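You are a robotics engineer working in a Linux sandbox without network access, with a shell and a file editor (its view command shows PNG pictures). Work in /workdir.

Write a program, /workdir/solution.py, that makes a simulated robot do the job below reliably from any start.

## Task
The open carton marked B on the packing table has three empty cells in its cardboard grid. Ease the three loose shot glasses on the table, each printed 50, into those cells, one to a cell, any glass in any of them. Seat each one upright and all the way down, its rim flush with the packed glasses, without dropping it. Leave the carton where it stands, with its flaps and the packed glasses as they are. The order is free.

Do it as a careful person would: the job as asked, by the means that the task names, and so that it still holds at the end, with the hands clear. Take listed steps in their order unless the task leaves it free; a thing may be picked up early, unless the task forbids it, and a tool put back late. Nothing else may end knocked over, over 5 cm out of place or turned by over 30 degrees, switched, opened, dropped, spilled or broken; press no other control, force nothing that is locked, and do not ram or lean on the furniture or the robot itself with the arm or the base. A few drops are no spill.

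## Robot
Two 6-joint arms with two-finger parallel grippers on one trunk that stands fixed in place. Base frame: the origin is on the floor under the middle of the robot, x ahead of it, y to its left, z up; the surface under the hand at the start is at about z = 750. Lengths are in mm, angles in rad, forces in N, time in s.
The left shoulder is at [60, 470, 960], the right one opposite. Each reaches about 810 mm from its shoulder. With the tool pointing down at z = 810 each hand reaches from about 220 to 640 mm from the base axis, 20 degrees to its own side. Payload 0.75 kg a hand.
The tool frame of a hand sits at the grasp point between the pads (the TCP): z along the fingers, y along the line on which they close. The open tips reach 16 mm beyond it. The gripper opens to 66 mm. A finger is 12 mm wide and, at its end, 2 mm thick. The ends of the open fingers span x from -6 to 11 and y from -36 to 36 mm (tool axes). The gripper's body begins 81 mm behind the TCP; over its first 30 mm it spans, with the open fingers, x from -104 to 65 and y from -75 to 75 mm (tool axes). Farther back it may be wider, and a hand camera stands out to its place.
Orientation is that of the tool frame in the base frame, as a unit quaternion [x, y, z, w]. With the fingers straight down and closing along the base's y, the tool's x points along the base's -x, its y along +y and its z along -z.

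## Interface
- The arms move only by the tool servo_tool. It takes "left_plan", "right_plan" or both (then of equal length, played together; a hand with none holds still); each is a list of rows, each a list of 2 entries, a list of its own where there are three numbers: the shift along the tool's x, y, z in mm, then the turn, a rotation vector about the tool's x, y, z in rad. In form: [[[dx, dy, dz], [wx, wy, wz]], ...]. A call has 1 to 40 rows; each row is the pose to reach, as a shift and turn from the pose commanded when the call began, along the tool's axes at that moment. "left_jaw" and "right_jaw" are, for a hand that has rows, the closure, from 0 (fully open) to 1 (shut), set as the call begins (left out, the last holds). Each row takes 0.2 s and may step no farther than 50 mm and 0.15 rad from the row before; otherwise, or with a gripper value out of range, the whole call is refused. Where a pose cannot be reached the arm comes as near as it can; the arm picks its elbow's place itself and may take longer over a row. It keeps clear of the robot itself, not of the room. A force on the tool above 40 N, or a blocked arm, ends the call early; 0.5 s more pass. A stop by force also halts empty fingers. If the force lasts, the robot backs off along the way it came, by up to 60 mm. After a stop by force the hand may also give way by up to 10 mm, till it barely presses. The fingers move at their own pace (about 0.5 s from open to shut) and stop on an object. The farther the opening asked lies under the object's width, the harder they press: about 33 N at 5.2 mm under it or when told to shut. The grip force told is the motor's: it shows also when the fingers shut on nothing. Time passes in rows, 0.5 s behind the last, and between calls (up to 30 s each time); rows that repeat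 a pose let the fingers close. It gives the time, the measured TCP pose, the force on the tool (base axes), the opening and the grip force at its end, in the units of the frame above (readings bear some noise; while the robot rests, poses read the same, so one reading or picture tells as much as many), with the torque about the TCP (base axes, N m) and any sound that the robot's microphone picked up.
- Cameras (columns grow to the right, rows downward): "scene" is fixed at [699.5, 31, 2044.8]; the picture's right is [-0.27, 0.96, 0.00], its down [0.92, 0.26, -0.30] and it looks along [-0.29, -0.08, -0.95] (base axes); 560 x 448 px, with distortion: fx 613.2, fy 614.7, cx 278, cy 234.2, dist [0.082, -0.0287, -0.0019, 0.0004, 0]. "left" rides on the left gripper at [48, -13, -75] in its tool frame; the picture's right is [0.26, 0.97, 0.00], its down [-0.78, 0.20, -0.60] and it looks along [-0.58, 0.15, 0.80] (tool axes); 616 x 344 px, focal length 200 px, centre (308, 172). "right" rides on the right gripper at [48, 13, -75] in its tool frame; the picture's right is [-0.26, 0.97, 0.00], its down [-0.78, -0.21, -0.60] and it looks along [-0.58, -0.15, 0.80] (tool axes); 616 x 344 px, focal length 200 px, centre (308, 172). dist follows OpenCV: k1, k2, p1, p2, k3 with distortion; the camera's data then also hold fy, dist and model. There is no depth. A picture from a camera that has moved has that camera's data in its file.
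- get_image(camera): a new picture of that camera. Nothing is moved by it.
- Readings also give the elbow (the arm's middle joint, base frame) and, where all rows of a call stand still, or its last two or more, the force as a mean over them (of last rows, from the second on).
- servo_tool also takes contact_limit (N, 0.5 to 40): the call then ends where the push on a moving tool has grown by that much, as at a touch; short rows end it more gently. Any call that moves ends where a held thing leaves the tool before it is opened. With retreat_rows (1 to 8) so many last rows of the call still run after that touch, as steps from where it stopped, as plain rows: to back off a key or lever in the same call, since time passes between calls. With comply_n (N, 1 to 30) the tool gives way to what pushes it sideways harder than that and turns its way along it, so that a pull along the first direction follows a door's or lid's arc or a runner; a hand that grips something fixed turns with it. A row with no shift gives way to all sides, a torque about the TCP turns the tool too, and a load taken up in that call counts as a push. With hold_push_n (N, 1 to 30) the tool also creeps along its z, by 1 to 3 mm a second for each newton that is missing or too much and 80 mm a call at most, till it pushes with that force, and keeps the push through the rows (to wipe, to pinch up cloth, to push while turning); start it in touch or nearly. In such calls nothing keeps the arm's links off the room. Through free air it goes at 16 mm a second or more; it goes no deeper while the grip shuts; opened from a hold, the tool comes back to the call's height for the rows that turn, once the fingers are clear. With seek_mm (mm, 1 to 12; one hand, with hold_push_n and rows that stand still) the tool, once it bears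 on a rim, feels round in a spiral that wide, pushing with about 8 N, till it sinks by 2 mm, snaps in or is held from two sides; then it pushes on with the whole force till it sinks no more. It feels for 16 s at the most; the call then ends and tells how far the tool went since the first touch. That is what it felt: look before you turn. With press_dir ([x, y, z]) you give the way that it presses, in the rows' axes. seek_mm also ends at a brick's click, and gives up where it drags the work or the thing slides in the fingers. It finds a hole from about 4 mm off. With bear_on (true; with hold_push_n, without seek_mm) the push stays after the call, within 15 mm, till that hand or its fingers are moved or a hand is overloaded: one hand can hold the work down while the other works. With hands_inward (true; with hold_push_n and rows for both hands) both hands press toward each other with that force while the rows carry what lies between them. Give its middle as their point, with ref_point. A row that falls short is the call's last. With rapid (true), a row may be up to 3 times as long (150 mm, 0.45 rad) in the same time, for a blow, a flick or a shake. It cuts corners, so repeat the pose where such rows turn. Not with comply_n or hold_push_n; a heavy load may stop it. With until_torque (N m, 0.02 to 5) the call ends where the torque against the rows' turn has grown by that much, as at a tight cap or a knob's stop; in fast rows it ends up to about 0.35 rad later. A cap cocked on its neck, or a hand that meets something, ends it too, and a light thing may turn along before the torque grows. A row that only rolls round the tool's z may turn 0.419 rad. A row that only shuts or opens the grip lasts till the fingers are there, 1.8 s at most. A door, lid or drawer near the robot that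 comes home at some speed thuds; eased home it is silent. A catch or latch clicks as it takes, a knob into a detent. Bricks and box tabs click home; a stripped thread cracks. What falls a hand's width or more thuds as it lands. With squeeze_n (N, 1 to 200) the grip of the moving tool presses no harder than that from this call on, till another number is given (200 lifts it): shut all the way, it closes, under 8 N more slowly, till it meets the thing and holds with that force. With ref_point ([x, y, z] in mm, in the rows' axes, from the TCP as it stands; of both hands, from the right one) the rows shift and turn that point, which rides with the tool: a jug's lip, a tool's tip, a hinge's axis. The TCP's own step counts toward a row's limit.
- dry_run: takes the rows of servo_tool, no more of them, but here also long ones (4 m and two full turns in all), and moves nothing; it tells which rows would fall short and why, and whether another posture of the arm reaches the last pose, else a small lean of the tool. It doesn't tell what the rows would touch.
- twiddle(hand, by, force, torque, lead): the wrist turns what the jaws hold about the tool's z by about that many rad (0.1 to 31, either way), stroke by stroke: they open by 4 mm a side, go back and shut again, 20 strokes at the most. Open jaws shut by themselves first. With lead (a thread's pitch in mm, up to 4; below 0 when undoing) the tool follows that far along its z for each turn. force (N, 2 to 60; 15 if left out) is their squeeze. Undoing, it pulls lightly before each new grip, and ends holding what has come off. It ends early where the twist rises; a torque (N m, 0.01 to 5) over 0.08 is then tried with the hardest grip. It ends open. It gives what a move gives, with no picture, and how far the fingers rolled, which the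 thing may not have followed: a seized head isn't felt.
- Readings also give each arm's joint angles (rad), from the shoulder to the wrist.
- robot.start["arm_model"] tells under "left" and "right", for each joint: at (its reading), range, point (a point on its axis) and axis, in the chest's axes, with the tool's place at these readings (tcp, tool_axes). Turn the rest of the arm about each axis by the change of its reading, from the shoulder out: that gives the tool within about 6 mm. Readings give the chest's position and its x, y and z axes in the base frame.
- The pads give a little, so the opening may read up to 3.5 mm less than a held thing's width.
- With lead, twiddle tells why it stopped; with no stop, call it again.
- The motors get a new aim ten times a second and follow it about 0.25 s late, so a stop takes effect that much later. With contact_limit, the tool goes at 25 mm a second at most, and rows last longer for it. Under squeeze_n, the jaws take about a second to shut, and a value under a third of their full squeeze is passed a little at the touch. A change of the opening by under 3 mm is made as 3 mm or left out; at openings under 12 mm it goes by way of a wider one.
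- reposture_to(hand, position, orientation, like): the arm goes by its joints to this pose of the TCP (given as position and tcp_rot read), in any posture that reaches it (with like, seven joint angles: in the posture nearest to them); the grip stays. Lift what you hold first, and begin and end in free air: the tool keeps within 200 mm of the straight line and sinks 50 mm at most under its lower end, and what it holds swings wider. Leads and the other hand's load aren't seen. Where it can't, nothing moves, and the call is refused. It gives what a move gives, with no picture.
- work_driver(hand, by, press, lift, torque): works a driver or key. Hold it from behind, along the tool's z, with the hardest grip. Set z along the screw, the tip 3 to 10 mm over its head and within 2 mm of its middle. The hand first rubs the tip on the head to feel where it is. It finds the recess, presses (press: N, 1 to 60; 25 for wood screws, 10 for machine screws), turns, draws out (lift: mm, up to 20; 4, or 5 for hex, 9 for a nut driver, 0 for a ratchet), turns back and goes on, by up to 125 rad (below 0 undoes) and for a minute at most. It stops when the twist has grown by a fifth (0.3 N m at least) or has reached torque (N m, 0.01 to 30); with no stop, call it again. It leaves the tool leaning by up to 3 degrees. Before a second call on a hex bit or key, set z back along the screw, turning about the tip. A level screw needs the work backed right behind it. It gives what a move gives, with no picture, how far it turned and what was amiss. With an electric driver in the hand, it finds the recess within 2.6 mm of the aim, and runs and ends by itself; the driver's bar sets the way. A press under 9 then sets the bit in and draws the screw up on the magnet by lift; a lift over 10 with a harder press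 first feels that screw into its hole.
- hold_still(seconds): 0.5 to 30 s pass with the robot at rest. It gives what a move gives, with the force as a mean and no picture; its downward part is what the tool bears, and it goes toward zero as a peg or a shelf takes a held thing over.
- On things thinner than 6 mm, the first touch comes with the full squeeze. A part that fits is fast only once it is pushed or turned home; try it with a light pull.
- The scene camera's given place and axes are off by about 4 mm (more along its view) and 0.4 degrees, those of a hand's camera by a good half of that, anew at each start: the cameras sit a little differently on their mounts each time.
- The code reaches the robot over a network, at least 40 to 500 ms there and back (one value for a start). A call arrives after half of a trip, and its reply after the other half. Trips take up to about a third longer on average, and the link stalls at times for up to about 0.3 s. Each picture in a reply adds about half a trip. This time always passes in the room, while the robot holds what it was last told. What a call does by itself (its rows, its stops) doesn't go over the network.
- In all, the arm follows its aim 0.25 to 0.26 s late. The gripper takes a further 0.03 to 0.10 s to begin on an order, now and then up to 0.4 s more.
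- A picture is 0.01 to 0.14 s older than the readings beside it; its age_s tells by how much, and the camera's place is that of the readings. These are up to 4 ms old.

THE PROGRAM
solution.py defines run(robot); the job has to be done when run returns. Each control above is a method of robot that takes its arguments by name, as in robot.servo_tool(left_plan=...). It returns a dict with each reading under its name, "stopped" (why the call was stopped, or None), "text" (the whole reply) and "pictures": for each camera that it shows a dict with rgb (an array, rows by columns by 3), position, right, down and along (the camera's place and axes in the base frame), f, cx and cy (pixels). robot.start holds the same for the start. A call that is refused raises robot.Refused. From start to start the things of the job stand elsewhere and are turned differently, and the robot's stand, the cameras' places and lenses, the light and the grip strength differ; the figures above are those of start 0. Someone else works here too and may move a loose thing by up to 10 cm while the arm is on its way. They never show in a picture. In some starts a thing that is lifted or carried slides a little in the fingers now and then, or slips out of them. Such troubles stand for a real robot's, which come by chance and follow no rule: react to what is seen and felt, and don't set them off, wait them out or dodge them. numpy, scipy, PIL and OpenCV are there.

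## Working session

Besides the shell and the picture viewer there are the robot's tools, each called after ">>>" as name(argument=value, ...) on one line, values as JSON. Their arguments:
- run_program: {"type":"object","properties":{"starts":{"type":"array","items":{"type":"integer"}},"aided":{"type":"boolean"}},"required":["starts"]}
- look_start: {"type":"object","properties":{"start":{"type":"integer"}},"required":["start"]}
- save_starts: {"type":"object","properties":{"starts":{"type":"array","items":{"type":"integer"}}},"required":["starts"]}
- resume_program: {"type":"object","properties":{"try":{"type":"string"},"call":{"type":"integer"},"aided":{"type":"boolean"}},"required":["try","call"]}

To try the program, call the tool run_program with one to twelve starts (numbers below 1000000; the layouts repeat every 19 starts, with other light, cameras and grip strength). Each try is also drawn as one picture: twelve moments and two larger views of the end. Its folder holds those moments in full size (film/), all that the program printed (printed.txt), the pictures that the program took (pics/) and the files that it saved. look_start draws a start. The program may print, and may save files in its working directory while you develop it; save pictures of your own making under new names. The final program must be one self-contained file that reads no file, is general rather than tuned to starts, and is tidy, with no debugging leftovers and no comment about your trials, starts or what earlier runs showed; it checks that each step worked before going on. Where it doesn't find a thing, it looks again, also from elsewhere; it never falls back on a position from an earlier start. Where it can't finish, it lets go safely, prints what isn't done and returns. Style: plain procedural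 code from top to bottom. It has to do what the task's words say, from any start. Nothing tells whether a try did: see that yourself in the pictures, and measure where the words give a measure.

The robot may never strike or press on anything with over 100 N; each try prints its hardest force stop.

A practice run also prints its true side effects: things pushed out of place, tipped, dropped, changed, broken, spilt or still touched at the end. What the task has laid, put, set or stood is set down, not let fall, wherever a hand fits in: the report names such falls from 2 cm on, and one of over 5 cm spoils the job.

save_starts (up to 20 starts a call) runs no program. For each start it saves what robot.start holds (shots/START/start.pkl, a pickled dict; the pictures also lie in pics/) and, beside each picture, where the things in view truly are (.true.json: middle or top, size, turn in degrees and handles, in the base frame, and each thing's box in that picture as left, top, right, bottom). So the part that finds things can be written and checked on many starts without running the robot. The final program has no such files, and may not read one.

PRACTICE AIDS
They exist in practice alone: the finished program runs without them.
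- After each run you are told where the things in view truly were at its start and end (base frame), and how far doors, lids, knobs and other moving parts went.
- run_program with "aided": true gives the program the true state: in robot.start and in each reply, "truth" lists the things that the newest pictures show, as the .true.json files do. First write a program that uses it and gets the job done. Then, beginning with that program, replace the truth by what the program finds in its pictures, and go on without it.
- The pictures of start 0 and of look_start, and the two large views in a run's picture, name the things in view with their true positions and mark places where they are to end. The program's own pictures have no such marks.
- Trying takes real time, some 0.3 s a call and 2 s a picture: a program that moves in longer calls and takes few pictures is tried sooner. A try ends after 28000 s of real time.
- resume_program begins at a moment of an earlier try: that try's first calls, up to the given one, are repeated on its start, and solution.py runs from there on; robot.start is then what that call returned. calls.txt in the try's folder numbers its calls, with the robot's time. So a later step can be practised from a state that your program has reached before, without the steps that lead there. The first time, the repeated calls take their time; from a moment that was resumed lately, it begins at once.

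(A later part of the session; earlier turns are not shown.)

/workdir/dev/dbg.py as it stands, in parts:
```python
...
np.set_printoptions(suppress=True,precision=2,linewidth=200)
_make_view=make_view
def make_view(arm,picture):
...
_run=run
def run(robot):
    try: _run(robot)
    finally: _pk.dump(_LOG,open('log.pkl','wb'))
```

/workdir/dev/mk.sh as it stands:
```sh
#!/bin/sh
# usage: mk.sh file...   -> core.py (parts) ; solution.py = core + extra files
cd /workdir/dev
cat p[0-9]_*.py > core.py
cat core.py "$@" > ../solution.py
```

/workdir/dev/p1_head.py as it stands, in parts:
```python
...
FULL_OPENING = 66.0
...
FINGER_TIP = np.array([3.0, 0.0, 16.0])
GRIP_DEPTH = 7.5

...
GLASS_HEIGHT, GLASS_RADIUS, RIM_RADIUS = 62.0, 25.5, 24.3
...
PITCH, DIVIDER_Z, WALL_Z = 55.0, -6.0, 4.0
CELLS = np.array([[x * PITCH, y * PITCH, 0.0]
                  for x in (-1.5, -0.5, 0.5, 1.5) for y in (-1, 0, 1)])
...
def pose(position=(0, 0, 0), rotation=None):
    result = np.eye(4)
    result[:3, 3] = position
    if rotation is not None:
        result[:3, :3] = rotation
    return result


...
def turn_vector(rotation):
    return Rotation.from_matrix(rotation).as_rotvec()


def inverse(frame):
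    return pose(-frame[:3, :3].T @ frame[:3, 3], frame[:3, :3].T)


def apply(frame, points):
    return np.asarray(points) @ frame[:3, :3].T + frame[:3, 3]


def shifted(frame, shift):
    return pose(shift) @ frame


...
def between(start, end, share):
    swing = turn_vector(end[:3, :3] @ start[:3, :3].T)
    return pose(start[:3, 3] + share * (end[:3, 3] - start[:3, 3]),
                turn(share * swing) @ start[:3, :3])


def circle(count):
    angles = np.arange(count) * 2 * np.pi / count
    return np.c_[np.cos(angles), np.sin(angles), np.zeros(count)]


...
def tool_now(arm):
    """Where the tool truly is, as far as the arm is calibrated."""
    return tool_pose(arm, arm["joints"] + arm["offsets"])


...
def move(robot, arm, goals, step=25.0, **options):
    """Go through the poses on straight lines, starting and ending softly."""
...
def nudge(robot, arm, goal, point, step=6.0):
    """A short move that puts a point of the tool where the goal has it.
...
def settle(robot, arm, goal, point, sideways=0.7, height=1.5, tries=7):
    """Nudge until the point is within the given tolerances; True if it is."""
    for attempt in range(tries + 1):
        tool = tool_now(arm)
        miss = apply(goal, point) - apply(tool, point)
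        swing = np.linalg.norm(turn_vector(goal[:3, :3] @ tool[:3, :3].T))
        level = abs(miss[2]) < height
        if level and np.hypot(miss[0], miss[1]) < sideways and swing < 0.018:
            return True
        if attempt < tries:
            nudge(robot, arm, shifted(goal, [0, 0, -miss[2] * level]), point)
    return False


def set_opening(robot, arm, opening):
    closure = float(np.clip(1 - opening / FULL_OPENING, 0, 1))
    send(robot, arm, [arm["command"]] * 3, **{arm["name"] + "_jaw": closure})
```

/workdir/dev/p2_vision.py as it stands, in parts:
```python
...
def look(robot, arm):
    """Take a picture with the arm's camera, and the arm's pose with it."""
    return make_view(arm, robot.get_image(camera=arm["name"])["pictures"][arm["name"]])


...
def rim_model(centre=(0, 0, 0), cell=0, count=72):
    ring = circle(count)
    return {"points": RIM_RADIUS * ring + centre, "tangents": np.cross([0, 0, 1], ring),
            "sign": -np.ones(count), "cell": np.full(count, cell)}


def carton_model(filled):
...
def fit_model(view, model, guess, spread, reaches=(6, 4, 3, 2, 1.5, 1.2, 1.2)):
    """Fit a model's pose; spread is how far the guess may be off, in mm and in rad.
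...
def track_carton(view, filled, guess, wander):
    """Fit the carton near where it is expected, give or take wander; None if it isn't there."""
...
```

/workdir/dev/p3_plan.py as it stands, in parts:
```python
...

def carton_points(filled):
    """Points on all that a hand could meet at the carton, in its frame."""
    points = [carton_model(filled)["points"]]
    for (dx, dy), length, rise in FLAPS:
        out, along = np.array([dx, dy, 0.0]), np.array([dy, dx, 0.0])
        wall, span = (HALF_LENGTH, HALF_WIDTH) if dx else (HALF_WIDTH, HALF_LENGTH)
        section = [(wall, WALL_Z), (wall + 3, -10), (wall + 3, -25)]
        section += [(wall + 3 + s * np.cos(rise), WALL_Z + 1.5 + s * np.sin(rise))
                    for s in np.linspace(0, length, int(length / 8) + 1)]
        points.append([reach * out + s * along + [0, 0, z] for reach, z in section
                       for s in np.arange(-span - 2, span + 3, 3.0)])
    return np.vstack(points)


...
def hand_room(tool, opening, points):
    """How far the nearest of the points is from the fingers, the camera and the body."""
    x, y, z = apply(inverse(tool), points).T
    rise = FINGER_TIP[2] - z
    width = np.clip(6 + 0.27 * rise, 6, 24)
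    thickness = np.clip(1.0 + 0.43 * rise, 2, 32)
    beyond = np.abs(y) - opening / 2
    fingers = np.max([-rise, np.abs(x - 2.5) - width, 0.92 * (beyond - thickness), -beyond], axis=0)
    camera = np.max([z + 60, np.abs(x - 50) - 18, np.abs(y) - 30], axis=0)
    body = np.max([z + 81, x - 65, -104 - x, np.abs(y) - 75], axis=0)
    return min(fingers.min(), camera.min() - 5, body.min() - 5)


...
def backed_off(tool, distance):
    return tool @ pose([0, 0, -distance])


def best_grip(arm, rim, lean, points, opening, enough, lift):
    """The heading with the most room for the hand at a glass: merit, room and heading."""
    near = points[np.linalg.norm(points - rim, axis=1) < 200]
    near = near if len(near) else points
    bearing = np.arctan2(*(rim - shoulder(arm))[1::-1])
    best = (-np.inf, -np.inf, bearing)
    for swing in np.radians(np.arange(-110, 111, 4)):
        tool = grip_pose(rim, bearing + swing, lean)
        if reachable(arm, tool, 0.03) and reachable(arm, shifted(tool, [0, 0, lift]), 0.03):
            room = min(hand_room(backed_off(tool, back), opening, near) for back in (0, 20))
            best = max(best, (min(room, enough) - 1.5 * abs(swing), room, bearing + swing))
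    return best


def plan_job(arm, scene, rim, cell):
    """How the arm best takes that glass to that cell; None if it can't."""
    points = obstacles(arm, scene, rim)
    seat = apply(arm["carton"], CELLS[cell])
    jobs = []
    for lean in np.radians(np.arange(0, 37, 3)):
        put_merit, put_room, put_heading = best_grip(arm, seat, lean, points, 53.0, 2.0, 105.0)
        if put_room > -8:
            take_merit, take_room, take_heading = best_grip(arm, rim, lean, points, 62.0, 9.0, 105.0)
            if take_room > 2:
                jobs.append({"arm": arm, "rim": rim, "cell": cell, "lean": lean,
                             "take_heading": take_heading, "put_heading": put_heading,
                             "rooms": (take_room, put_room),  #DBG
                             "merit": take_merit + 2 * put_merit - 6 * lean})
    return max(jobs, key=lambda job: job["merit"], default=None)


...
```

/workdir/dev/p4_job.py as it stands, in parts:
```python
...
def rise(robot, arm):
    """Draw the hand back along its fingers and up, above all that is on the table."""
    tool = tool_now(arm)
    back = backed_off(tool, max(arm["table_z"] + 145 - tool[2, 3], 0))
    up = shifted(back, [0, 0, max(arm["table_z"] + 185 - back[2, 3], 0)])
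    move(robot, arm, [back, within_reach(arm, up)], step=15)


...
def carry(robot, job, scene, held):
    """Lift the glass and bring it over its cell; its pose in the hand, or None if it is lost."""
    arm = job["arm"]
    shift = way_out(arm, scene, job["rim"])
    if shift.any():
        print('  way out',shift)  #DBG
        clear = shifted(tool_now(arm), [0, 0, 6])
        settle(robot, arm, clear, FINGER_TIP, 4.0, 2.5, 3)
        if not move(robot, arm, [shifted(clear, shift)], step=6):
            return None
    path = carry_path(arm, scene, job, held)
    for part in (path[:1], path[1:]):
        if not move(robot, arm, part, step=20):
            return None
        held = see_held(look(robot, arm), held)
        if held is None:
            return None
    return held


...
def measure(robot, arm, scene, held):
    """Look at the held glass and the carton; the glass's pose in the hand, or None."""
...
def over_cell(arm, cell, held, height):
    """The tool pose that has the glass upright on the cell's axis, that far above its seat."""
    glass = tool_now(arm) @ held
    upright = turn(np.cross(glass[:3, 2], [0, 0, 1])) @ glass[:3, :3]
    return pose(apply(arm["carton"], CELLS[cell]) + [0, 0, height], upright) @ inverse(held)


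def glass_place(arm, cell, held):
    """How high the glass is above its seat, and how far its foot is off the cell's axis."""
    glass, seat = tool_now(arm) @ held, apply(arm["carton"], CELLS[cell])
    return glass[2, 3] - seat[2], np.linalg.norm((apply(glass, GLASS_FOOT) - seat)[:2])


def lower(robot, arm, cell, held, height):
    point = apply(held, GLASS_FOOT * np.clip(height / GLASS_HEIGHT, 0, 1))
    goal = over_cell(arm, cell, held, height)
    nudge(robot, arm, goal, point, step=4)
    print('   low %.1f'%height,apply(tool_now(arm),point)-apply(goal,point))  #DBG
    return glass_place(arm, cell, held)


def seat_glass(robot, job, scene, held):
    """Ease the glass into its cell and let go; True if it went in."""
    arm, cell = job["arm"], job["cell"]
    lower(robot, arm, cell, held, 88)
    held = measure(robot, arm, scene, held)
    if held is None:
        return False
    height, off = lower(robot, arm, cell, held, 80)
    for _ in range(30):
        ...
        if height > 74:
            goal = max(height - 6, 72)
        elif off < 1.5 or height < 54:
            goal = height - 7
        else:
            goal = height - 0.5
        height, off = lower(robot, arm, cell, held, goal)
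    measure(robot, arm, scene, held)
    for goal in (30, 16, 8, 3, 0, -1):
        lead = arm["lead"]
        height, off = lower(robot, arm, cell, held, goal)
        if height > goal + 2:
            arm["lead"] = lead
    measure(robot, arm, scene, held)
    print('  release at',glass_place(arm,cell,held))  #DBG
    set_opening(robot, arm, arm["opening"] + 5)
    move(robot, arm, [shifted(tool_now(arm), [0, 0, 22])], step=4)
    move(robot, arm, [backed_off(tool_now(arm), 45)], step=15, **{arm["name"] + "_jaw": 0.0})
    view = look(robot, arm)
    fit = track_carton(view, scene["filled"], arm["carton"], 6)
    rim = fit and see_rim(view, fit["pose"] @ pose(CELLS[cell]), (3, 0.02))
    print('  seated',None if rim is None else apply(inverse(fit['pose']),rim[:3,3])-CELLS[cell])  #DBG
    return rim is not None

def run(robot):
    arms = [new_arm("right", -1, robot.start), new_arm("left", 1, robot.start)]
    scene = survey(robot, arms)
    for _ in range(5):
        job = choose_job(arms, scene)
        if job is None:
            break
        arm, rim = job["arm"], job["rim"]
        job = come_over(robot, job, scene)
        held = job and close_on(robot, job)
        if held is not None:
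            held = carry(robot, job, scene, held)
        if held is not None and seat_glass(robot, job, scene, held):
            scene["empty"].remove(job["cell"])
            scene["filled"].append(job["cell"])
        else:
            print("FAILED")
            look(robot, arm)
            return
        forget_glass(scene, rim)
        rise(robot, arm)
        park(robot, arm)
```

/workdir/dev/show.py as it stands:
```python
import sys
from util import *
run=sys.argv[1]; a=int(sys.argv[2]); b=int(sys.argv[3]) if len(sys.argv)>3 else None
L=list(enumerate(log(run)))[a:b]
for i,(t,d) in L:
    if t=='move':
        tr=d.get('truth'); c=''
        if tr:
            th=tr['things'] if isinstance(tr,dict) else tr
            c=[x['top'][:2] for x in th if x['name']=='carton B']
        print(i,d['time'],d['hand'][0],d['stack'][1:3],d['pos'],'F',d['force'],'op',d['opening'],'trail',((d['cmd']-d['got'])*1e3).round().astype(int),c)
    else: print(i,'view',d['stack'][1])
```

View /workdir/tmp/h.png

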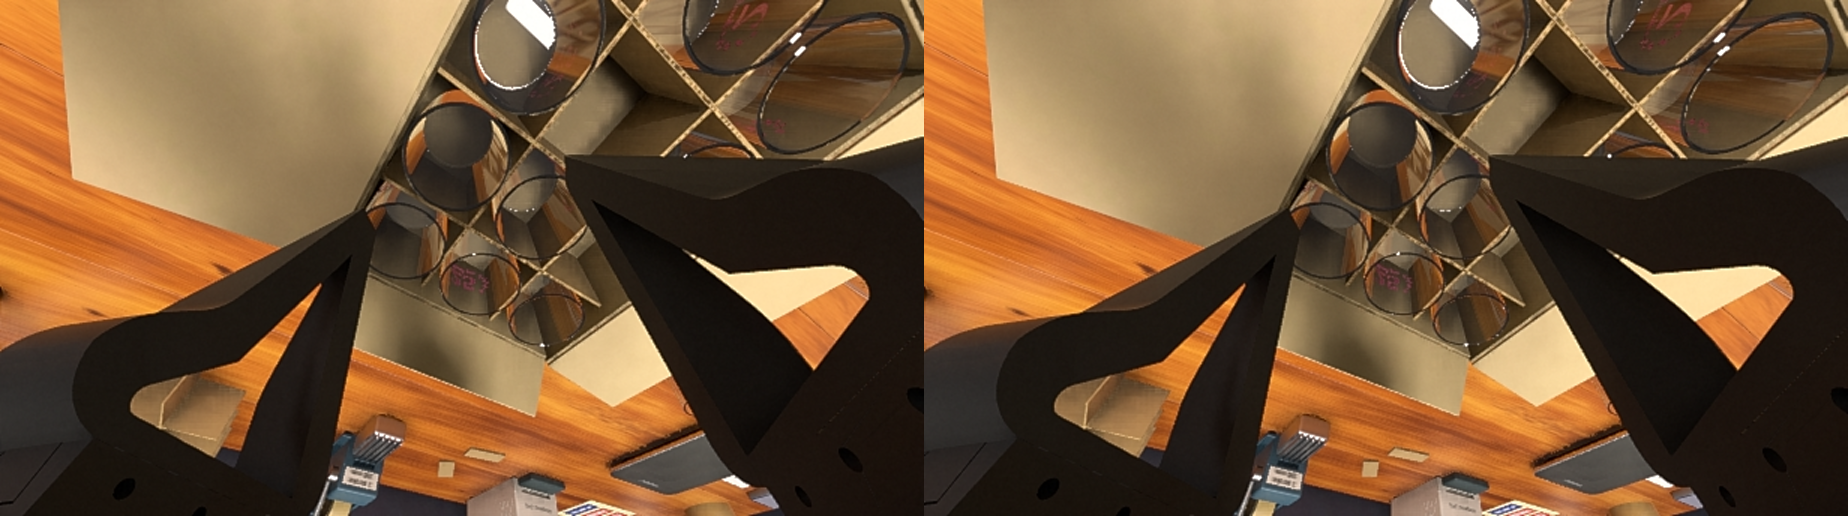

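```bash
cd /workdir/dev && python3 - <<'EOF'
s=open('p1_head.py').read()
s=s.replace("""        swing = np.linalg.norm(turn_vector(goal[:3, :3] @ tool[:3, :3].T))
        level =""","""        swing = np.linalg.norm(goal[:3, 2] - tool[:3, 2])
        level =""").replace("swing < 0.018","swing < 0.025")
s=s.replace('''def set_opening(''','''def creep(robot, arm, goal, stride):
    """Go straight to the goal in short strides, each of which corrects the last."""
    start = tool_now(arm)
    way = apply(goal, FINGER_TIP) - apply(start, FINGER_TIP)
    length = np.linalg.norm(way)
    for _ in range(int(length / stride) + 5):
        done = (apply(tool_now(arm), FINGER_TIP) - apply(start, FINGER_TIP)) @ way / length
        if done > length - stride / 2:
            return True
        nudge(robot, arm, between(start, goal, min((done + stride) / length, 1)), FINGER_TIP)
        print('   creep',apply(tool_now(arm),FINGER_TIP)-apply(start,FINGER_TIP))  #DBG
    return False


def set_opening(''')
open('p1_head.py','w').write(s)
s=open('p3_plan.py').read()
s=s.replace("""    width = np.clip(6 + 0.27 * rise, 6, 24)
    thickness = np.clip(1.0 + 0.43 * rise, 2, 32)
    beyond = np.abs(y) - opening / 2
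    fingers = np.max([-rise, np.abs(x - 2.5) - width, 0.92 * (beyond - thickness), -beyond], axis=0)
""","""    front = np.clip(-1 - 0.35 * rise, -24, -6)
    back = np.clip(11 + 0.2 * rise, 11, 26)
    thickness = np.clip(2 + 0.4 * rise, 2, 32)
    beyond = np.abs(y) - opening / 2
    fingers = np.max([-rise, front - x, x - back, 0.92 * (beyond - thickness), -beyond], axis=0)
""").replace("np.radians(np.arange(-110, 111, 4))","np.radians(np.arange(-111, 112, 3))")
open('p3_plan.py','w').write(s)
s=open('p4_job.py').read()
a=s.index('    set_opening(robot, arm, arm["opening"] + 5)'); b=s.index('def run(')
s=s[:a]+'''    set_opening(robot, arm, arm["opening"] + 4)
    print('  opened',arm['opening'],arm['grip_force'])  #DBG
    creep(robot, arm, shifted(tool_now(arm), [0, 0, 15]), 4.0)
    move(robot, arm, [backed_off(shifted(tool_now(arm), [0, 0, 10]), 30)], step=12)
    set_opening(robot, arm, FULL_OPENING)
    height = height_in_cell(look(robot, arm), scene, cell)
    return height is not None and height < 2.5


def height_in_cell(view, scene, cell):
    """How far the rim in that cell stands above the packed rims; None if none is seen."""
    arm = view["arm"]
    carton = track_carton(view, scene["filled"], arm["carton"], 6)
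    if carton is None:
        return None
    arm["carton"] = carton["pose"]
    fits = [fit_model(view, rim_model(), arm["carton"] @ pose(CELLS[cell] + [0, 0, height]),
                      (1.5, 0.01), (2, 1.5, 1.2, 1.2)) for height in range(0, 40, 2)]
    best = max(fits, key=lambda fit: fit["count"])
    print('  seated',best['count'],round(best['share'],2),apply(inverse(arm['carton']),best['pose'][:3,3])-CELLS[cell],[f['count'] for f in fits])  #DBG
    if best["count"] < 22:
        return None
    return apply(inverse(arm["carton"]), best["pose"][:3, 3])[2]


'''+s[b:]
s=s.replace("""        settle(robot, arm, clear, FINGER_TIP, 4.0, 2.5, 3)
        if not move(robot, arm, [shifted(clear, shift)], step=6):""","""        creep(robot, arm, clear, 3.0)
        if not creep(robot, arm, shifted(clear, shift), 6.0):""")
open('p4_job.py','w').write(s)
EOF
./mk.sh dbg.py
cat > brief.py <<'EOF'
import sys,re
for r in sys.argv[1:]:
    print(open(f'/workdir/runs/{r}/printed.txt').read())
EOF
python3 - <<'EOF'
# keep the tool's reply short: details go to a file
s=open('/workdir/dev/dbg.py').read()
if '_OUT' not in s:
    s=s.replace("_make_view=make_view","""import builtins as _b
_OUT=[]
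def print(*a):
    t=' '.join(str(x) for x in a).replace('array','').replace('np.float64','')
    _OUT.append('[%d] '%len(_LOG)+t)
    if not t.startswith(('  ','calib','cells','glasses')) or t.startswith('   !!'): _b.print(t)
_make_view=make_view""").replace("finally: _pk.dump(_LOG,open('log.pkl','wb'))","finally:\n        _pk.dump(_LOG,open('log.pkl','wb')); open('out.txt','w').write('\\n'.join(_OUT)+'\\n')")
    open('/workdir/dev/dbg.py','w').write(s)
EOF
./mk.sh dbg.py
```

```text
(no output)
```

>>> run_program(starts=[1,3,7], aided=true)

```text
start 1: the program ran to its end; ended at 301 s after 180 calls; force stops 0; side effects: none; picture: runs/009_start1/film.png
truly, at the start (base frame, mm): glass middle [295.0, 161.0, 781.0], turned 180.0 degrees; carton B top [370.0, -84.0, 753.0], turned 180.0 degrees; glass middle [255.0, -390.0, 781.0], turned 178.0 degrees; glass middle [447.0, 167.0, 781.0], turned -96.0 degrees; carton b narrow flap middle [370.0, 32.0, 826.0], turned to 170.0 degrees (shut 0.0, open 170.0); carton b wide flap middle [370.0, -217.0, 829.0], turned to 170.0 degrees (shut 0.0, open 170.0); glass middle [342.0, -29.0, 784.0], turned 37.0 degrees; glass middle [452.0, -29.0, 784.0], turned 33.0 degrees; glass middle [342.0, -139.0, 784.0], turned -173.0 degrees; carton b far dust flap middle [488.0, -84.0, 836.0], turned to 112.0 degrees (shut 0.0, open 125.0); glass middle [452.0, -139.0, 784.0], turned -33.0 degrees; glass middle [287.0, -29.0, 784.0], turned 120.0 degrees; glass middle [287.0, -139.0, 784.0], turned -18.0 degrees; carton b near dust flap middle [248.0, -84.0, 834.0], turned to 125.0 degrees (shut 0.0, open 125.0); divider middle [370.0, -84.0, 781.0], turned 180.0 degrees; glass middle [397.0,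 -84.0, 784.0], turned -118.0 degrees
truly, at the end (base frame, mm): glass middle [396.0, -29.0, 784.0], turned 143.0 degrees; glass middle [398.0, -139.0, 784.0], turned -146.0 degrees; glass middle [341.0, -86.0, 784.0], turned -105.0 degrees; carton b wide flap middle [372.0, -217.0, 829.0], turned to 170.0 degrees (shut 0.0, open 170.0); glass middle [287.0, -140.0, 784.0], turned -17.0 degrees; glass middle [343.0, -139.0, 784.0], turned -172.0 degrees; carton b near dust flap middle [247.0, -86.0, 834.0], turned to 125.0 degrees (shut 0.0, open 125.0); glass middle [453.0, -138.0, 784.0], turned -33.0 degrees; glass middle [286.0, -86.0, 784.0], turned -143.0 degrees; divider middle [369.0, -84.0, 781.0], turned -178.0 degrees; carton middle [370.0, -84.0, 784.0], turned -179.0 degrees; glass middle [396.0, -84.0, 784.0], turned -117.0 degrees; carton b far dust flap middle [488.0, -83.0, 836.0], turned to 112.0 degrees (shut 0.0, open 125.0); carton b narrow flap middle [368.0, 32.0, 826.0], turned to 170.0 degrees (shut 0.0, open 170.0); glass middle [452.0, -83.0, 784.0], turned 96.0 degrees; glass middle [286.0, -30.0, 784.0], turned 121.0 degrees
truly, parts that move: carton b narrow flap turns from 0 (shut) to 170 (open) degrees: 170 at the start, 170 to 170 on the way, 170 at the end; carton b wide flap turns from 0 (shut) to 170 (open) degrees: 170 at the start, 170 to 170 on the way, 170 at the end; carton b far dust flap turns from 0 (shut) to 125 (open) degrees: 112 at the start, 112 to 112 on the way, 112 at the end; carton b near dust flap turns from 0 (shut) to 125 (open) degrees: 125 at the start, 125 to 125 on the way, 125 at the end; parcel scale tare button slides from 0 (shut) to 2 (open) mm: -0 at the start, -0 to -0 on the way, -0 at the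 end; label printer power button slides from 0 (shut) to 2 (open) mm: -0 at the start, -0 to -0 on the way, -0 at the end

start 3: the program ran to its end; ended at 291 s after 177 calls; force stops 0; side effects: none; picture: runs/009_start3/film.png
truly, at the start (base frame, mm): glass middle [266.0, 168.0, 781.0], turned -175.0 degrees; carton B top [353.0, -100.0, 753.0], turned 180.0 degrees; glass middle [425.0, -333.0, 781.0], turned -91.0 degrees; glass middle [370.0, 249.0, 781.0], turned 1.0 degrees; carton b wide flap middle [353.0, -233.0, 829.0], turned to 170.0 degrees (shut 0.0, open 170.0); carton b far dust flap middle [471.0, -100.0, 836.0], turned to 112.0 degrees (shut 0.0, open 125.0); glass middle [435.0, -155.0, 784.0], turned -33.0 degrees; carton b narrow flap middle [353.0, 16.0, 826.0], turned to 170.0 degrees (shut 0.0, open 170.0); glass middle [325.0, -155.0, 784.0], turned -173.0 degrees; glass middle [435.0, -100.0, 784.0], turned 96.0 degrees; glass middle [380.0, -100.0, 784.0], turned -118.0 degrees; divider middle [353.0, -100.0, 781.0], turned 180.0 degrees; glass middle [270.0, -155.0, 784.0], turned -18.0 degrees; carton middle [353.0, -100.0, 784.0], turned 180.0 degrees; carton b near dust flap middle [231.0, -100.0, 834.0], turned to 125.0 degrees (shut 0.0, open 125.0); glass middle [270.0, -100.0, 784.0], turned -144.0 degrees
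truly, at the end (base frame, mm): glass middle [382.0, -47.0, 784.0], turned 150.0 degrees; glass middle [381.0, -156.0, 784.0], turned -101.0 degrees; glass middle [328.0, -100.0, 784.0], turned -3.0 degrees; carton b wide flap middle [355.0, -233.0, 829.0], turned to 170.0 degrees (shut 0.0, open 170.0); glass middle [272.0, -155.0, 784.0], turned -18.0 degrees; glass middle [327.0, -155.0, 784.0], turned -173.0 degrees; carton b near dust flap middle [233.0, -100.0, 834.0], turned to 125.0 degrees (shut 0.0, open 125.0); glass middle [437.0, -156.0, 784.0], turned -34.0 degrees; glass middle [272.0, -101.0, 784.0], turned -144.0 degrees; divider middle [354.0, -101.0, 781.0], turned -179.0 degrees; carton middle [355.0, -101.0, 784.0], turned 180.0 degrees; glass middle [382.0, -101.0, 784.0], turned -118.0 degrees; carton b far dust flap middle [473.0, -101.0, 836.0], turned to 112.0 degrees (shut 0.0, open 125.0); glass middle [437.0, -101.0, 784.0], turned 96.0 degrees; glass middle [272.0, -46.0, 784.0], turned 120.0 degrees; carton b narrow flap middle [355.0, 15.0, 826.0], turned to 170.0 degrees (shut 0.0, open 170.0)
truly, parts that move: carton b wide flap turns from 0 (shut) to 170 (open) degrees: 170 at the start, 170 to 170 on the way, 170 at the end; carton b far dust flap turns from 0 (shut) to 125 (open) degrees: 112 at the start, 112 to 112 on the way, 112 at the end; carton b narrow flap turns from 0 (shut) to 170 (open) degrees: 170 at the start, 170 to 170 on the way, 170 at the end; carton b near dust flap turns from 0 (shut) to 125 (open) degrees: 125 at the start, 125 to 125 on the way, 125 at the end; parcel scale tare button slides from 0 (shut) to 2 (open) mm: -0 at the start, -0 to -0 on the way, -0 at the end

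start 7: the program ran to its end; ended at 238 s after 130 calls; force stops 0; side effects: carton b divider is still touched; carton b divider does not stay where it was left; picture: runs/009_start7/film.png
truly, at the start (base frame, mm): glass middle [351.0, 208.0, 781.0], turned 87.0 degrees; carton B top [380.0, 0.0, 753.0], turned 180.0 degrees; glass middle [359.0, -335.0, 781.0], turned 174.0 degrees; glass middle [463.0, 264.0, 781.0], turned -1.0 degrees; carton b wide flap middle [380.0, -133.0, 829.0], turned to 170.0 degrees (shut 0.0, open 170.0); carton b near dust flap middle [258.0, 0.0, 834.0], turned to 125.0 degrees (shut 0.0, open 125.0); glass middle [352.0, -55.0, 784.0], turned -173.0 degrees; glass middle [297.0, -55.0, 784.0], turned -18.0 degrees; divider middle [380.0, 0.0, 781.0], turned 180.0 degrees; glass middle [297.0, 0.0, 784.0], turned -144.0 degrees; carton b far dust flap middle [498.0, 0.0, 836.0], turned to 112.0 degrees (shut 0.0, open 125.0); carton middle [380.0, 0.0, 784.0], turned 180.0 degrees; glass middle [407.0, 0.0, 784.0], turned -118.0 degrees; glass middle [462.0, -55.0, 784.0], turned -33.0 degrees; carton b narrow flap middle [380.0, 116.0, 826.0], turned to 170.0 degrees (shut 0.0, open 170.0); glass middle [353.0, 55.0, 784.0], turned 37.0 degrees
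truly, at the end (base frame, mm): glass middle [406.0, 56.0, 784.0], turned 75.0 degrees; glass middle [359.0, -335.0, 781.0], turned 174.0 degrees; glass middle [351.0, 2.0, 784.0], turned -18.0 degrees; divider middle [379.0, 2.0, 837.0], turned 179.0 degrees; carton b narrow flap middle [379.0, 118.0, 826.0], turned to 170.0 degrees (shut 0.0, open 170.0); carton b far dust flap middle [497.0, 1.0, 836.0], turned to 112.0 degrees (shut 0.0, open 125.0); glass middle [406.0, 2.0, 784.0], turned -119.0 degrees; glass middle [461.0, 56.0, 784.0], turned 33.0 degrees; glass middle [351.0, 57.0, 784.0], turned 37.0 degrees; carton middle [378.0, 2.0, 784.0], turned 180.0 degrees; glass middle [461.0, 1.0, 784.0], turned 95.0 degrees; glass middle [296.0, 58.0, 784.0], turned 119.0 degrees; glass middle [461.0, -54.0, 784.0], turned -34.0 degrees; glass middle [351.0, -53.0, 784.0], turned -173.0 degrees; glass middle [296.0, 3.0, 784.0], turned -145.0 degrees; carton b near dust flap middle [256.0, 3.0, 834.0], turned to 125.0 degrees (shut 0.0, open 125.0)
truly, parts that move: carton b wide flap turns from 0 (shut) to 170 (open) degrees: 170 at the start, 170 to 170 on the way, 170 at the end; carton b near dust flap turns from 0 (shut) to 125 (open) degrees: 125 at the start, 125 to 125 on the way, 125 at the end; carton b far dust flap turns from 0 (shut) to 125 (open) degrees: 112 at the start, 112 to 112 on the way, 112 at the end; carton b narrow flap turns from 0 (shut) to 170 (open) degrees: 170 at the start, 170 to 170 on the way, 170 at the end; parcel scale tare button slides from 0 (shut) to 2 (open) mm: -0 at the start, -0 to -0 on the way, -0 at the end
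FAILED
```

```bash
cd /workdir/runs && grep -v "near\|cells" 009_start7/out.txt | cut -c1-170; cd ../dev; python3 show.py 009_start7 -20; for r in 009_start1 009_start3; do grep "option\|release\|opened\|seated" ../runs/$r/out.txt | cut -c1-150; done
```

```text
[22] calib right [212, 191, 181] [  0.   3.   3. -14.  -4.   6.] [380.21  -2.4  816.59] 0.0 [-2.49 -1.41  1.03]
[22] calib left [311, 226, 202] [  0. -14.   7.  68.  24. -28.] [363.89  -8.46 818.71] -1.1 [ 2.06 -1.46 -2.33]
[40] calib right [386, 318, 307, 307, 212, 191, 181] [  0.  -0.   4. -17.  -1.  11.] [381.67  -3.76 815.54] -0.3 [-2.49 -1.41  1.03]
[40] calib left [528, 503, 498, 496, 311, 226, 202] [ -0. -14.   3.  66.  27. -23.] [365.88  -7.48 818.37] -0.9 [ 2.06 -1.46 -2.33]
[40] glasses [(([453., 253., 817.]), 299), (([340., 200., 816.]), 268), (([ 359., -338.,  811.]), 100)]
[40]   option left [453. 253. 817.] 4 [  6. -29. -48.] [41.3  0.8]
[42]   over [452.51 253.41 816.97] sees [([453.08, 254.05, 816.93])]
[44]   rim [0.34 0.28 0.07]
[49]   rim [0.17 0.03 0.09]
[52]   held [ 2.52 -0.17  7.7 ] depth 8.3 axis [-0.05 -0.46] 49.7
[54]   held [ 2.53 -0.19  7.79] depth 8.2 axis [ 0.65 -0.29] 49.7
[57]   held [ 2.55 -0.22  7.8 ] depth 8.2 axis [-1.23  0.04] 49.7
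[58]    low 88.0 [ 0.84 -3.46  2.71]
[59]   carton (305, ([-0.02, -0.28, -0.75]), ([-0.14, -0.14]))
[59]   held [ 2.63 -0.23  7.47] depth 8.5 axis [0.15 0.25] 49.7
[60]    low 80.0 [-0.69 -0.83  2.19]
[61]    low 76.2 [-0.12  0.83 -2.41]
[62]    low 66.8 [ 0.15  1.83 -1.35]
[63]    low 64.9 [ 0.81 -0.85 -0.78]
[64]    low 57.1 [-0.59  0.5  -0.58]
[65]    low 49.6 [-1.12  1.4  -1.23]
[66]    low 41.3 [ 0.89 -1.4   2.13]
[67]   carton (286, ([0.17, 0.15, 0.4 ]), ([-0.02, -0.22]))
[67]   held [ 2.69 -0.27  7.25] depth 8.7 axis [-0.02  0.11] 49.7
[68]    low 30.0 [-0.19  0.69 -0.83]
[69]    low 16.0 [ 0.54 -1.04  2.77]
[70]    low 8.0 [ 0.14 -1.62  2.46]
[71]    low 3.0 [-0.48 -1.42  2.3 ]
[72]    low 0.0 [-0.37 -0.99  1.43]
[73]    low -1.0 [-0.17 -1.09  2.43]
[74]   carton (199, ([ 0.66, -0.04,  0.06]), ([-0.08, -0.18]))
[74]   held [ 2.52 -0.2   7.65] depth 8.4 axis [0.36 0.06] 49.7
[74]   release at ((1.1143164229741842), (1.8132035796395873))
[75]   opened 53.8 0.1
[76]    creep [-0.07  1.12 -0.07]
[77]    creep [-0.56  1.75  0.56]
[78]    creep [0.19 0.03 3.51]
[79]    creep [ 0.35 -0.26  7.17]
[80]    creep [-0.8   1.28  9.93]
[81]    creep [ 0.03 -0.41 16.28]
[84]   seated 64 0.89 [-0.19 -1.28  0.48] [64, 64, 63, 62, 60, 23, 23, 14, 12, 13, 13, 11, 7, 10, 6, 4, 2, 7, 8, 6]
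[86]   option left [340. 200. 816.] 8 [  0. -44. -58.] [11.5 -0.6]
[88]   over [339.72 199.79 815.68] sees [([340.04, 200.69, 815.74])]
[90]   rim [ 0.43  0.2  -0.01]
[95]   rim [0.58 0.24 0.03]
[98]   held [ 4.09 -0.03  7.33] depth 8.7 axis [-0.77 -0.34] 49.0
[100]   held [ 4.14 -0.1   7.1 ] depth 8.9 axis [ 0.2  -0.96] 49.0
[102]   held [ 4.1  -0.1   7.45] depth 8.6 axis [-1.76  0.12] 49.0
[103]    low 88.0 [ 0.41 -1.8   1.16]
[104]   carton (262, ([ 0.69, -0.23,  0.68]), ([ 0.1 , -0.06]))
[104]   held [ 4.01 -0.07  7.49] depth 8.5 axis [-0.27  0.38] 49.0
[105]    low 80.0 [ 0.27 -0.9   1.66]
[106]    low 75.7 [-0.57 -0.03 -1.71]
[107]    low 66.9 [-0.16  0.38  1.07]
[108]    low 61.0 [0.8  0.01 0.05]
[109]    low 54.1 [ 0.08  1.21 -0.3 ]
[110]    low 46.8 [ 0.51  0.34 -0.15]
[111]    low 39.6 [-0.77 -0.71  0.7 ]
[112]   carton None
[112]   held [ 3.95 -0.14  7.64] depth 8.4 axis [0.35 0.11] 49.0
[113]    low 30.0 [ 0.33 -0.31  0.79]
[114]    low 16.0 [ 0.44 -0.07 -0.6 ]
[115]    low 8.0 [-0.86  1.67 -2.24]
[116]    low 3.0 [ 0.84 -0.78  1.76]
[117]    low 0.0 [ 0.43 -0.35  0.52]
[118]    low -1.0 [ 0.43 -0.55  1.32]
[119]   carton (168, ([ 0.59, -0.33, -0.3 ]), ([ 0.01, -0.05]))
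[119]   held [ 3.87 -0.17  7.83] depth 8.2 axis [-0.63  0.53] 49.0
[119]   release at ((0.3302624582080398), (1.0908052790328435))
[120]   opened 52.2 0.1
[121]    creep [-1.23  1.15  0.27]
[122]    creep [-1.15  0.96  1.27]
[123]    creep [-0.8   1.1   2.22]
[124]    creep [0.04 0.29 3.68]
[125]    creep [ 0.57 -0.04  7.62]
[126]    creep [ 0.11  0.35 14.2 ]
[129] FAILED
110 209.3 l ['nudge', 'lower'] [409.9, 47.0, 859.8] F [3.4, -3.4, 4.1] op 49.0 trail [  2   1  18  -4 -16  -1] [[380.0, 0.0]]
111 view measure
112 211.5 l ['nudge', 'lower'] [410.5, 47.5, 850.4] F [2.4, -2.9, 5.1] op 49.0 trail [ -2   5  13   0 -10   1] [[380.0, 0.0]]
113 213.4 l ['nudge', 'lower'] [410.4, 47.7, 835.0] F [2.3, -3.2, 4.1] op 49.0 trail [-2  8  6  0  0 -1] [[380.0, 0.0]]
114 214.9 l ['nudge', 'lower'] [409.2, 49.3, 825.2] F [-8.0, 10.2, 1.9] op 49.0 trail [ 1  2  9 -1 -9 -1] [[380.0, 0.0]]
115 216.2 l ['nudge', 'lower'] [410.7, 47.0, 824.3] F [1.1, -1.1, 4.4] op 49.0 trail [  2   3  13  -2 -11  -2] [[380.0, 0.0]]
116 217.7 l ['nudge', 'lower'] [410.2, 47.4, 820.1] F [3.8, -4.6, 5.8] op 49.0 trail [ 2  7  8 -1 -4 -4] [[380.0, 0.0]]
117 219.0 l ['nudge', 'lower'] [410.2, 47.2, 819.9] F [5.6, -5.7, 8.1] op 49.0 trail [ 2  8 10 -1 -5 -4] [[380.0, 0.0]]
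118 view measure
119 221.0 l ['seat_glass', 'run'] [409.0, 47.5, 819.0] F [-12.0, 14.7, 2.5] op 52.2 trail [ 0  7  8 -1 -7 -4] [[380.0, 0.0]]
120 222.3 l ['nudge', 'creep'] [407.9, 48.6, 819.2] F [-5.5, 6.7, -5.4] op 52.2 trail [  0 -19   1  -2   2  -5] [[379.0, 1.0]]
121 223.6 l ['nudge', 'creep'] [408.0, 48.4, 820.2] F [-1.6, 1.8, -5.2] op 52.2 trail [ -2 -26   0  -3  -1  -5] [[379.0, 1.0]]
122 224.9 l ['nudge', 'creep'] [408.4, 48.6, 821.1] F [-2.2, 2.0, -6.4] op 52.2 trail [ -2 -33   2  -5  -5  -2] [[379.0, 1.0]]
123 226.2 l ['nudge', 'creep'] [409.2, 47.8, 822.6] F [-1.2, 0.3, -8.5] op 52.2 trail [ -2 -40   5  -4  -7  -3] [[379.0, 1.0]]
124 227.6 l ['nudge', 'creep'] [409.7, 47.5, 826.6] F [14.8, -19.3, -4.5] op 52.6 trail [  2 -42  13  -3  -7  -5] [[379.0, 1.0]]
125 228.9 l ['nudge', 'creep'] [409.3, 47.9, 833.2] F [8.8, -12.5, -6.4] op 52.6 trail [  3 -35   2  -4   3  -4] [[379.0, 1.0]]
126 231.0 l ['move', 'seat_glass'] [408.3, 48.7, 870.9] F [1.1, -2.1, -8.2] op 52.4 trail [ -1 -34  -8  -3   5  -2] [[378.0, 2.0]]
127 237.1 l ['seat_glass', 'run'] [409.1, 48.4, 875.3] F [2.4, -3.4, -5.3] op 53.2 trail [  0 -31   2  -4  -4   0] [[378.0, 2.0]]
128 view seat_glass
129 view run
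[41]   option right [ 253. -394.  813.] 6 [ 0. 21. 56.] [53.2 -0.6]
[75]   release at ((0.9557313132014542), (0.4873733828926736))
[76]   opened 53.3 0.4
[85]   seated 37 0.51 [ 0.22 -0.58  2.07] [34, 32, 37, 25, 29, 20, 19, 20, 26, 25, 28, 25, 26, 25, 24, 14, 7, 7, 8, 8]
[87]   option left [451. 170. 816.] 4 [ 24. -37. -44.] [34.8 -0.4]
[121]   release at ((0.17050584810158398), (2.574326466667286))
[122]   opened 53.5 0.0
[133]   seated 66 0.92 [-0.16 -0.84  0.94] [65, 66, 65, 65, 61, 20, 10, 10, 10, 11, 9, 13, 9, 11, 14, 6, 5, 8, 7, 7]
[136]   option left [298. 163. 812.] 8 [ 18. -52. -89.] [50.9 -1. ]
[168]   release at ((2.368130257882399), (2.0282583179697924))
[169]   opened 53.1 0.0
[178]   seated 65 0.9 [ 1.31 -0.87  0.28] [65, 65, 65, 65, 29, 26, 27, 16, 16, 12, 9, 8, 13, 11, 15, 16, 17, 13, 10, 9]
[41]   option right [ 435. -335.  815.] 6 [ 0. 62. 52.] [10.1 -0.7]
[74]   release at ((1.312276604976546), (1.3564636996007386))
[75]   opened 54.6 2.7
[84]   seated 51 0.71 [-1.83 -1.    0.84] [51, 48, 47, 44, 36, 16, 13, 15, 18, 22, 18, 11, 12, 12, 6, 5, 6, 6, 6, 10]
[86]   option left [379. 257. 815.] 4 [ 24. -43. -46.] [55.3 -0.4]
[119]   release at ((1.8293384442898741), (1.097836264613958))
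[120]   opened 53.0 0.0
[129]   seated 70 0.97 [0.2  0.71 0.38] [70, 66, 66, 67, 10, 13, 9, 7, 10, 7, 4, 5, 10, 7, 7, 8, 8, 7, 5, 7]
[132]   option left [277. 176. 815.] 8 [ 21. -54. -89.] [79.  -1.1]
[164]   release at ((2.0116160129537093), (2.3842288949208355))
[165]   opened 53.7 0.1
[174]   seated 69 0.96 [ 0.5  -0.8   0.77] [68, 68, 69, 67, 17, 23, 24, 12, 9, 9, 9, 10, 7, 6, 8, 6, 7, 10, 16, 17]
```

```bash
cd /workdir/dev && python3 - <<'EOF'
s=open('p3_plan.py').read()
s=s.replace("""    beyond = np.abs(y) - opening / 2
    fingers = np.max([-rise, front - x, x - back, 0.92 * (beyond - thickness), -beyond], axis=0)
""","""    beyond = 0.92 * (np.abs(y) - opening / 2 - thickness)
    fingers = np.max([-rise, front - x, x - back, beyond], axis=0)
""")
s=s.replace("""    seat = apply(arm["carton"], CELLS[cell])
    jobs = []
    for lean in np.radians(np.arange(0, 37, 3)):
""","""    jobs = []
    for lean in np.radians(np.arange(0, 37, 3)):
        seat = apply(arm["carton"], CELLS[cell] + [0, 0, GRIP_DEPTH + DIVIDER_Z + 1 + 4 * lean])
""")
open('p3_plan.py','w').write(s)
s=open('p1_head.py').read()
s=s.replace("GRIP_DEPTH = 7.5","GRIP_DEPTH = 7.0")
open('p1_head.py','w').write(s)
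s=open('p4_job.py').read()
a=s.index('    for goal in (30, 16, 8, 3, 0, -1):'); b=s.index('    height = height_in_cell')
s=s[:a]+'''    lowest = release_height(arm, cell, held)
    for goal in lowest + np.array([28, 15, 7, 3, 0, 0, 0]):
        if height > goal + 0.7:
            height, off = lower(robot, arm, cell, held, goal)
    measure(robot, arm, scene, held)
    print('  release at',np.round(glass_place(arm,cell,held),1),'for',lowest)  #DBG
    set_opening(robot, arm, arm["opening"] + 4)
    print('  opened',arm['opening'],arm['grip_force'])  #DBG
    creep(robot, arm, shifted(tool_now(arm), [0, 0, 13]), 4.0)
    set_opening(robot, arm, 40)
    move(robot, arm, [backed_off(shifted(tool_now(arm), [0, 0, 10]), 30)], step=12)
    set_opening(robot, arm, FULL_OPENING)
'''+s[b:]
s=s.replace('''def seat_glass(''','''def release_height(arm, cell, held):
    """How low the glass can go while the fingers can still open clear of the divider."""
    tops = carton_model([])["points"]
    points = apply(arm["carton"], np.vstack([tops + edge for edge in circle(4)]))
    for height in np.arange(0, 12, 0.5):
        if hand_room(over_cell(arm, cell, held, height), 54.0, points) > 0.8:
            break
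    return height


def seat_glass(''')
s=s.replace('''            print("FAILED")
            look(robot, arm)
            return''','''            print("FAILED")
            look(robot, arm)
            rise(robot, arm)
            look(robot, arm)
            return''')
open('p4_job.py','w').write(s)
s=open('p3_plan.py').read()
s=s.replace("""def carton_points(filled):
    \"\"\"Points on all that a hand could meet at the carton, in its frame.\"\"\"
    points = [carton_model(filled)["points"]]
""","""def carton_points(filled):
    \"\"\"Points on the packed rims, the walls and the flaps, in the carton's frame.\"\"\"
    points = [CELLS[cell] + (GLASS_RADIUS - 0.5) * circle(48) for cell in filled]
""")
open('p3_plan.py','w').write(s)
EOF
./mk.sh dbg.py; cat > sm.sh <<'EOF'
#!/bin/sh
# short summary of runs with a prefix
for r in /workdir/runs/$1*; do echo "== $(basename $r)"; grep -E "${2:-option|release|seated|FAILED|not held|way out|!!}" $r/out.txt | cut -c1-${3:-110}; done
EOF
chmod +x sm.sh
```

```text
(no output)
```

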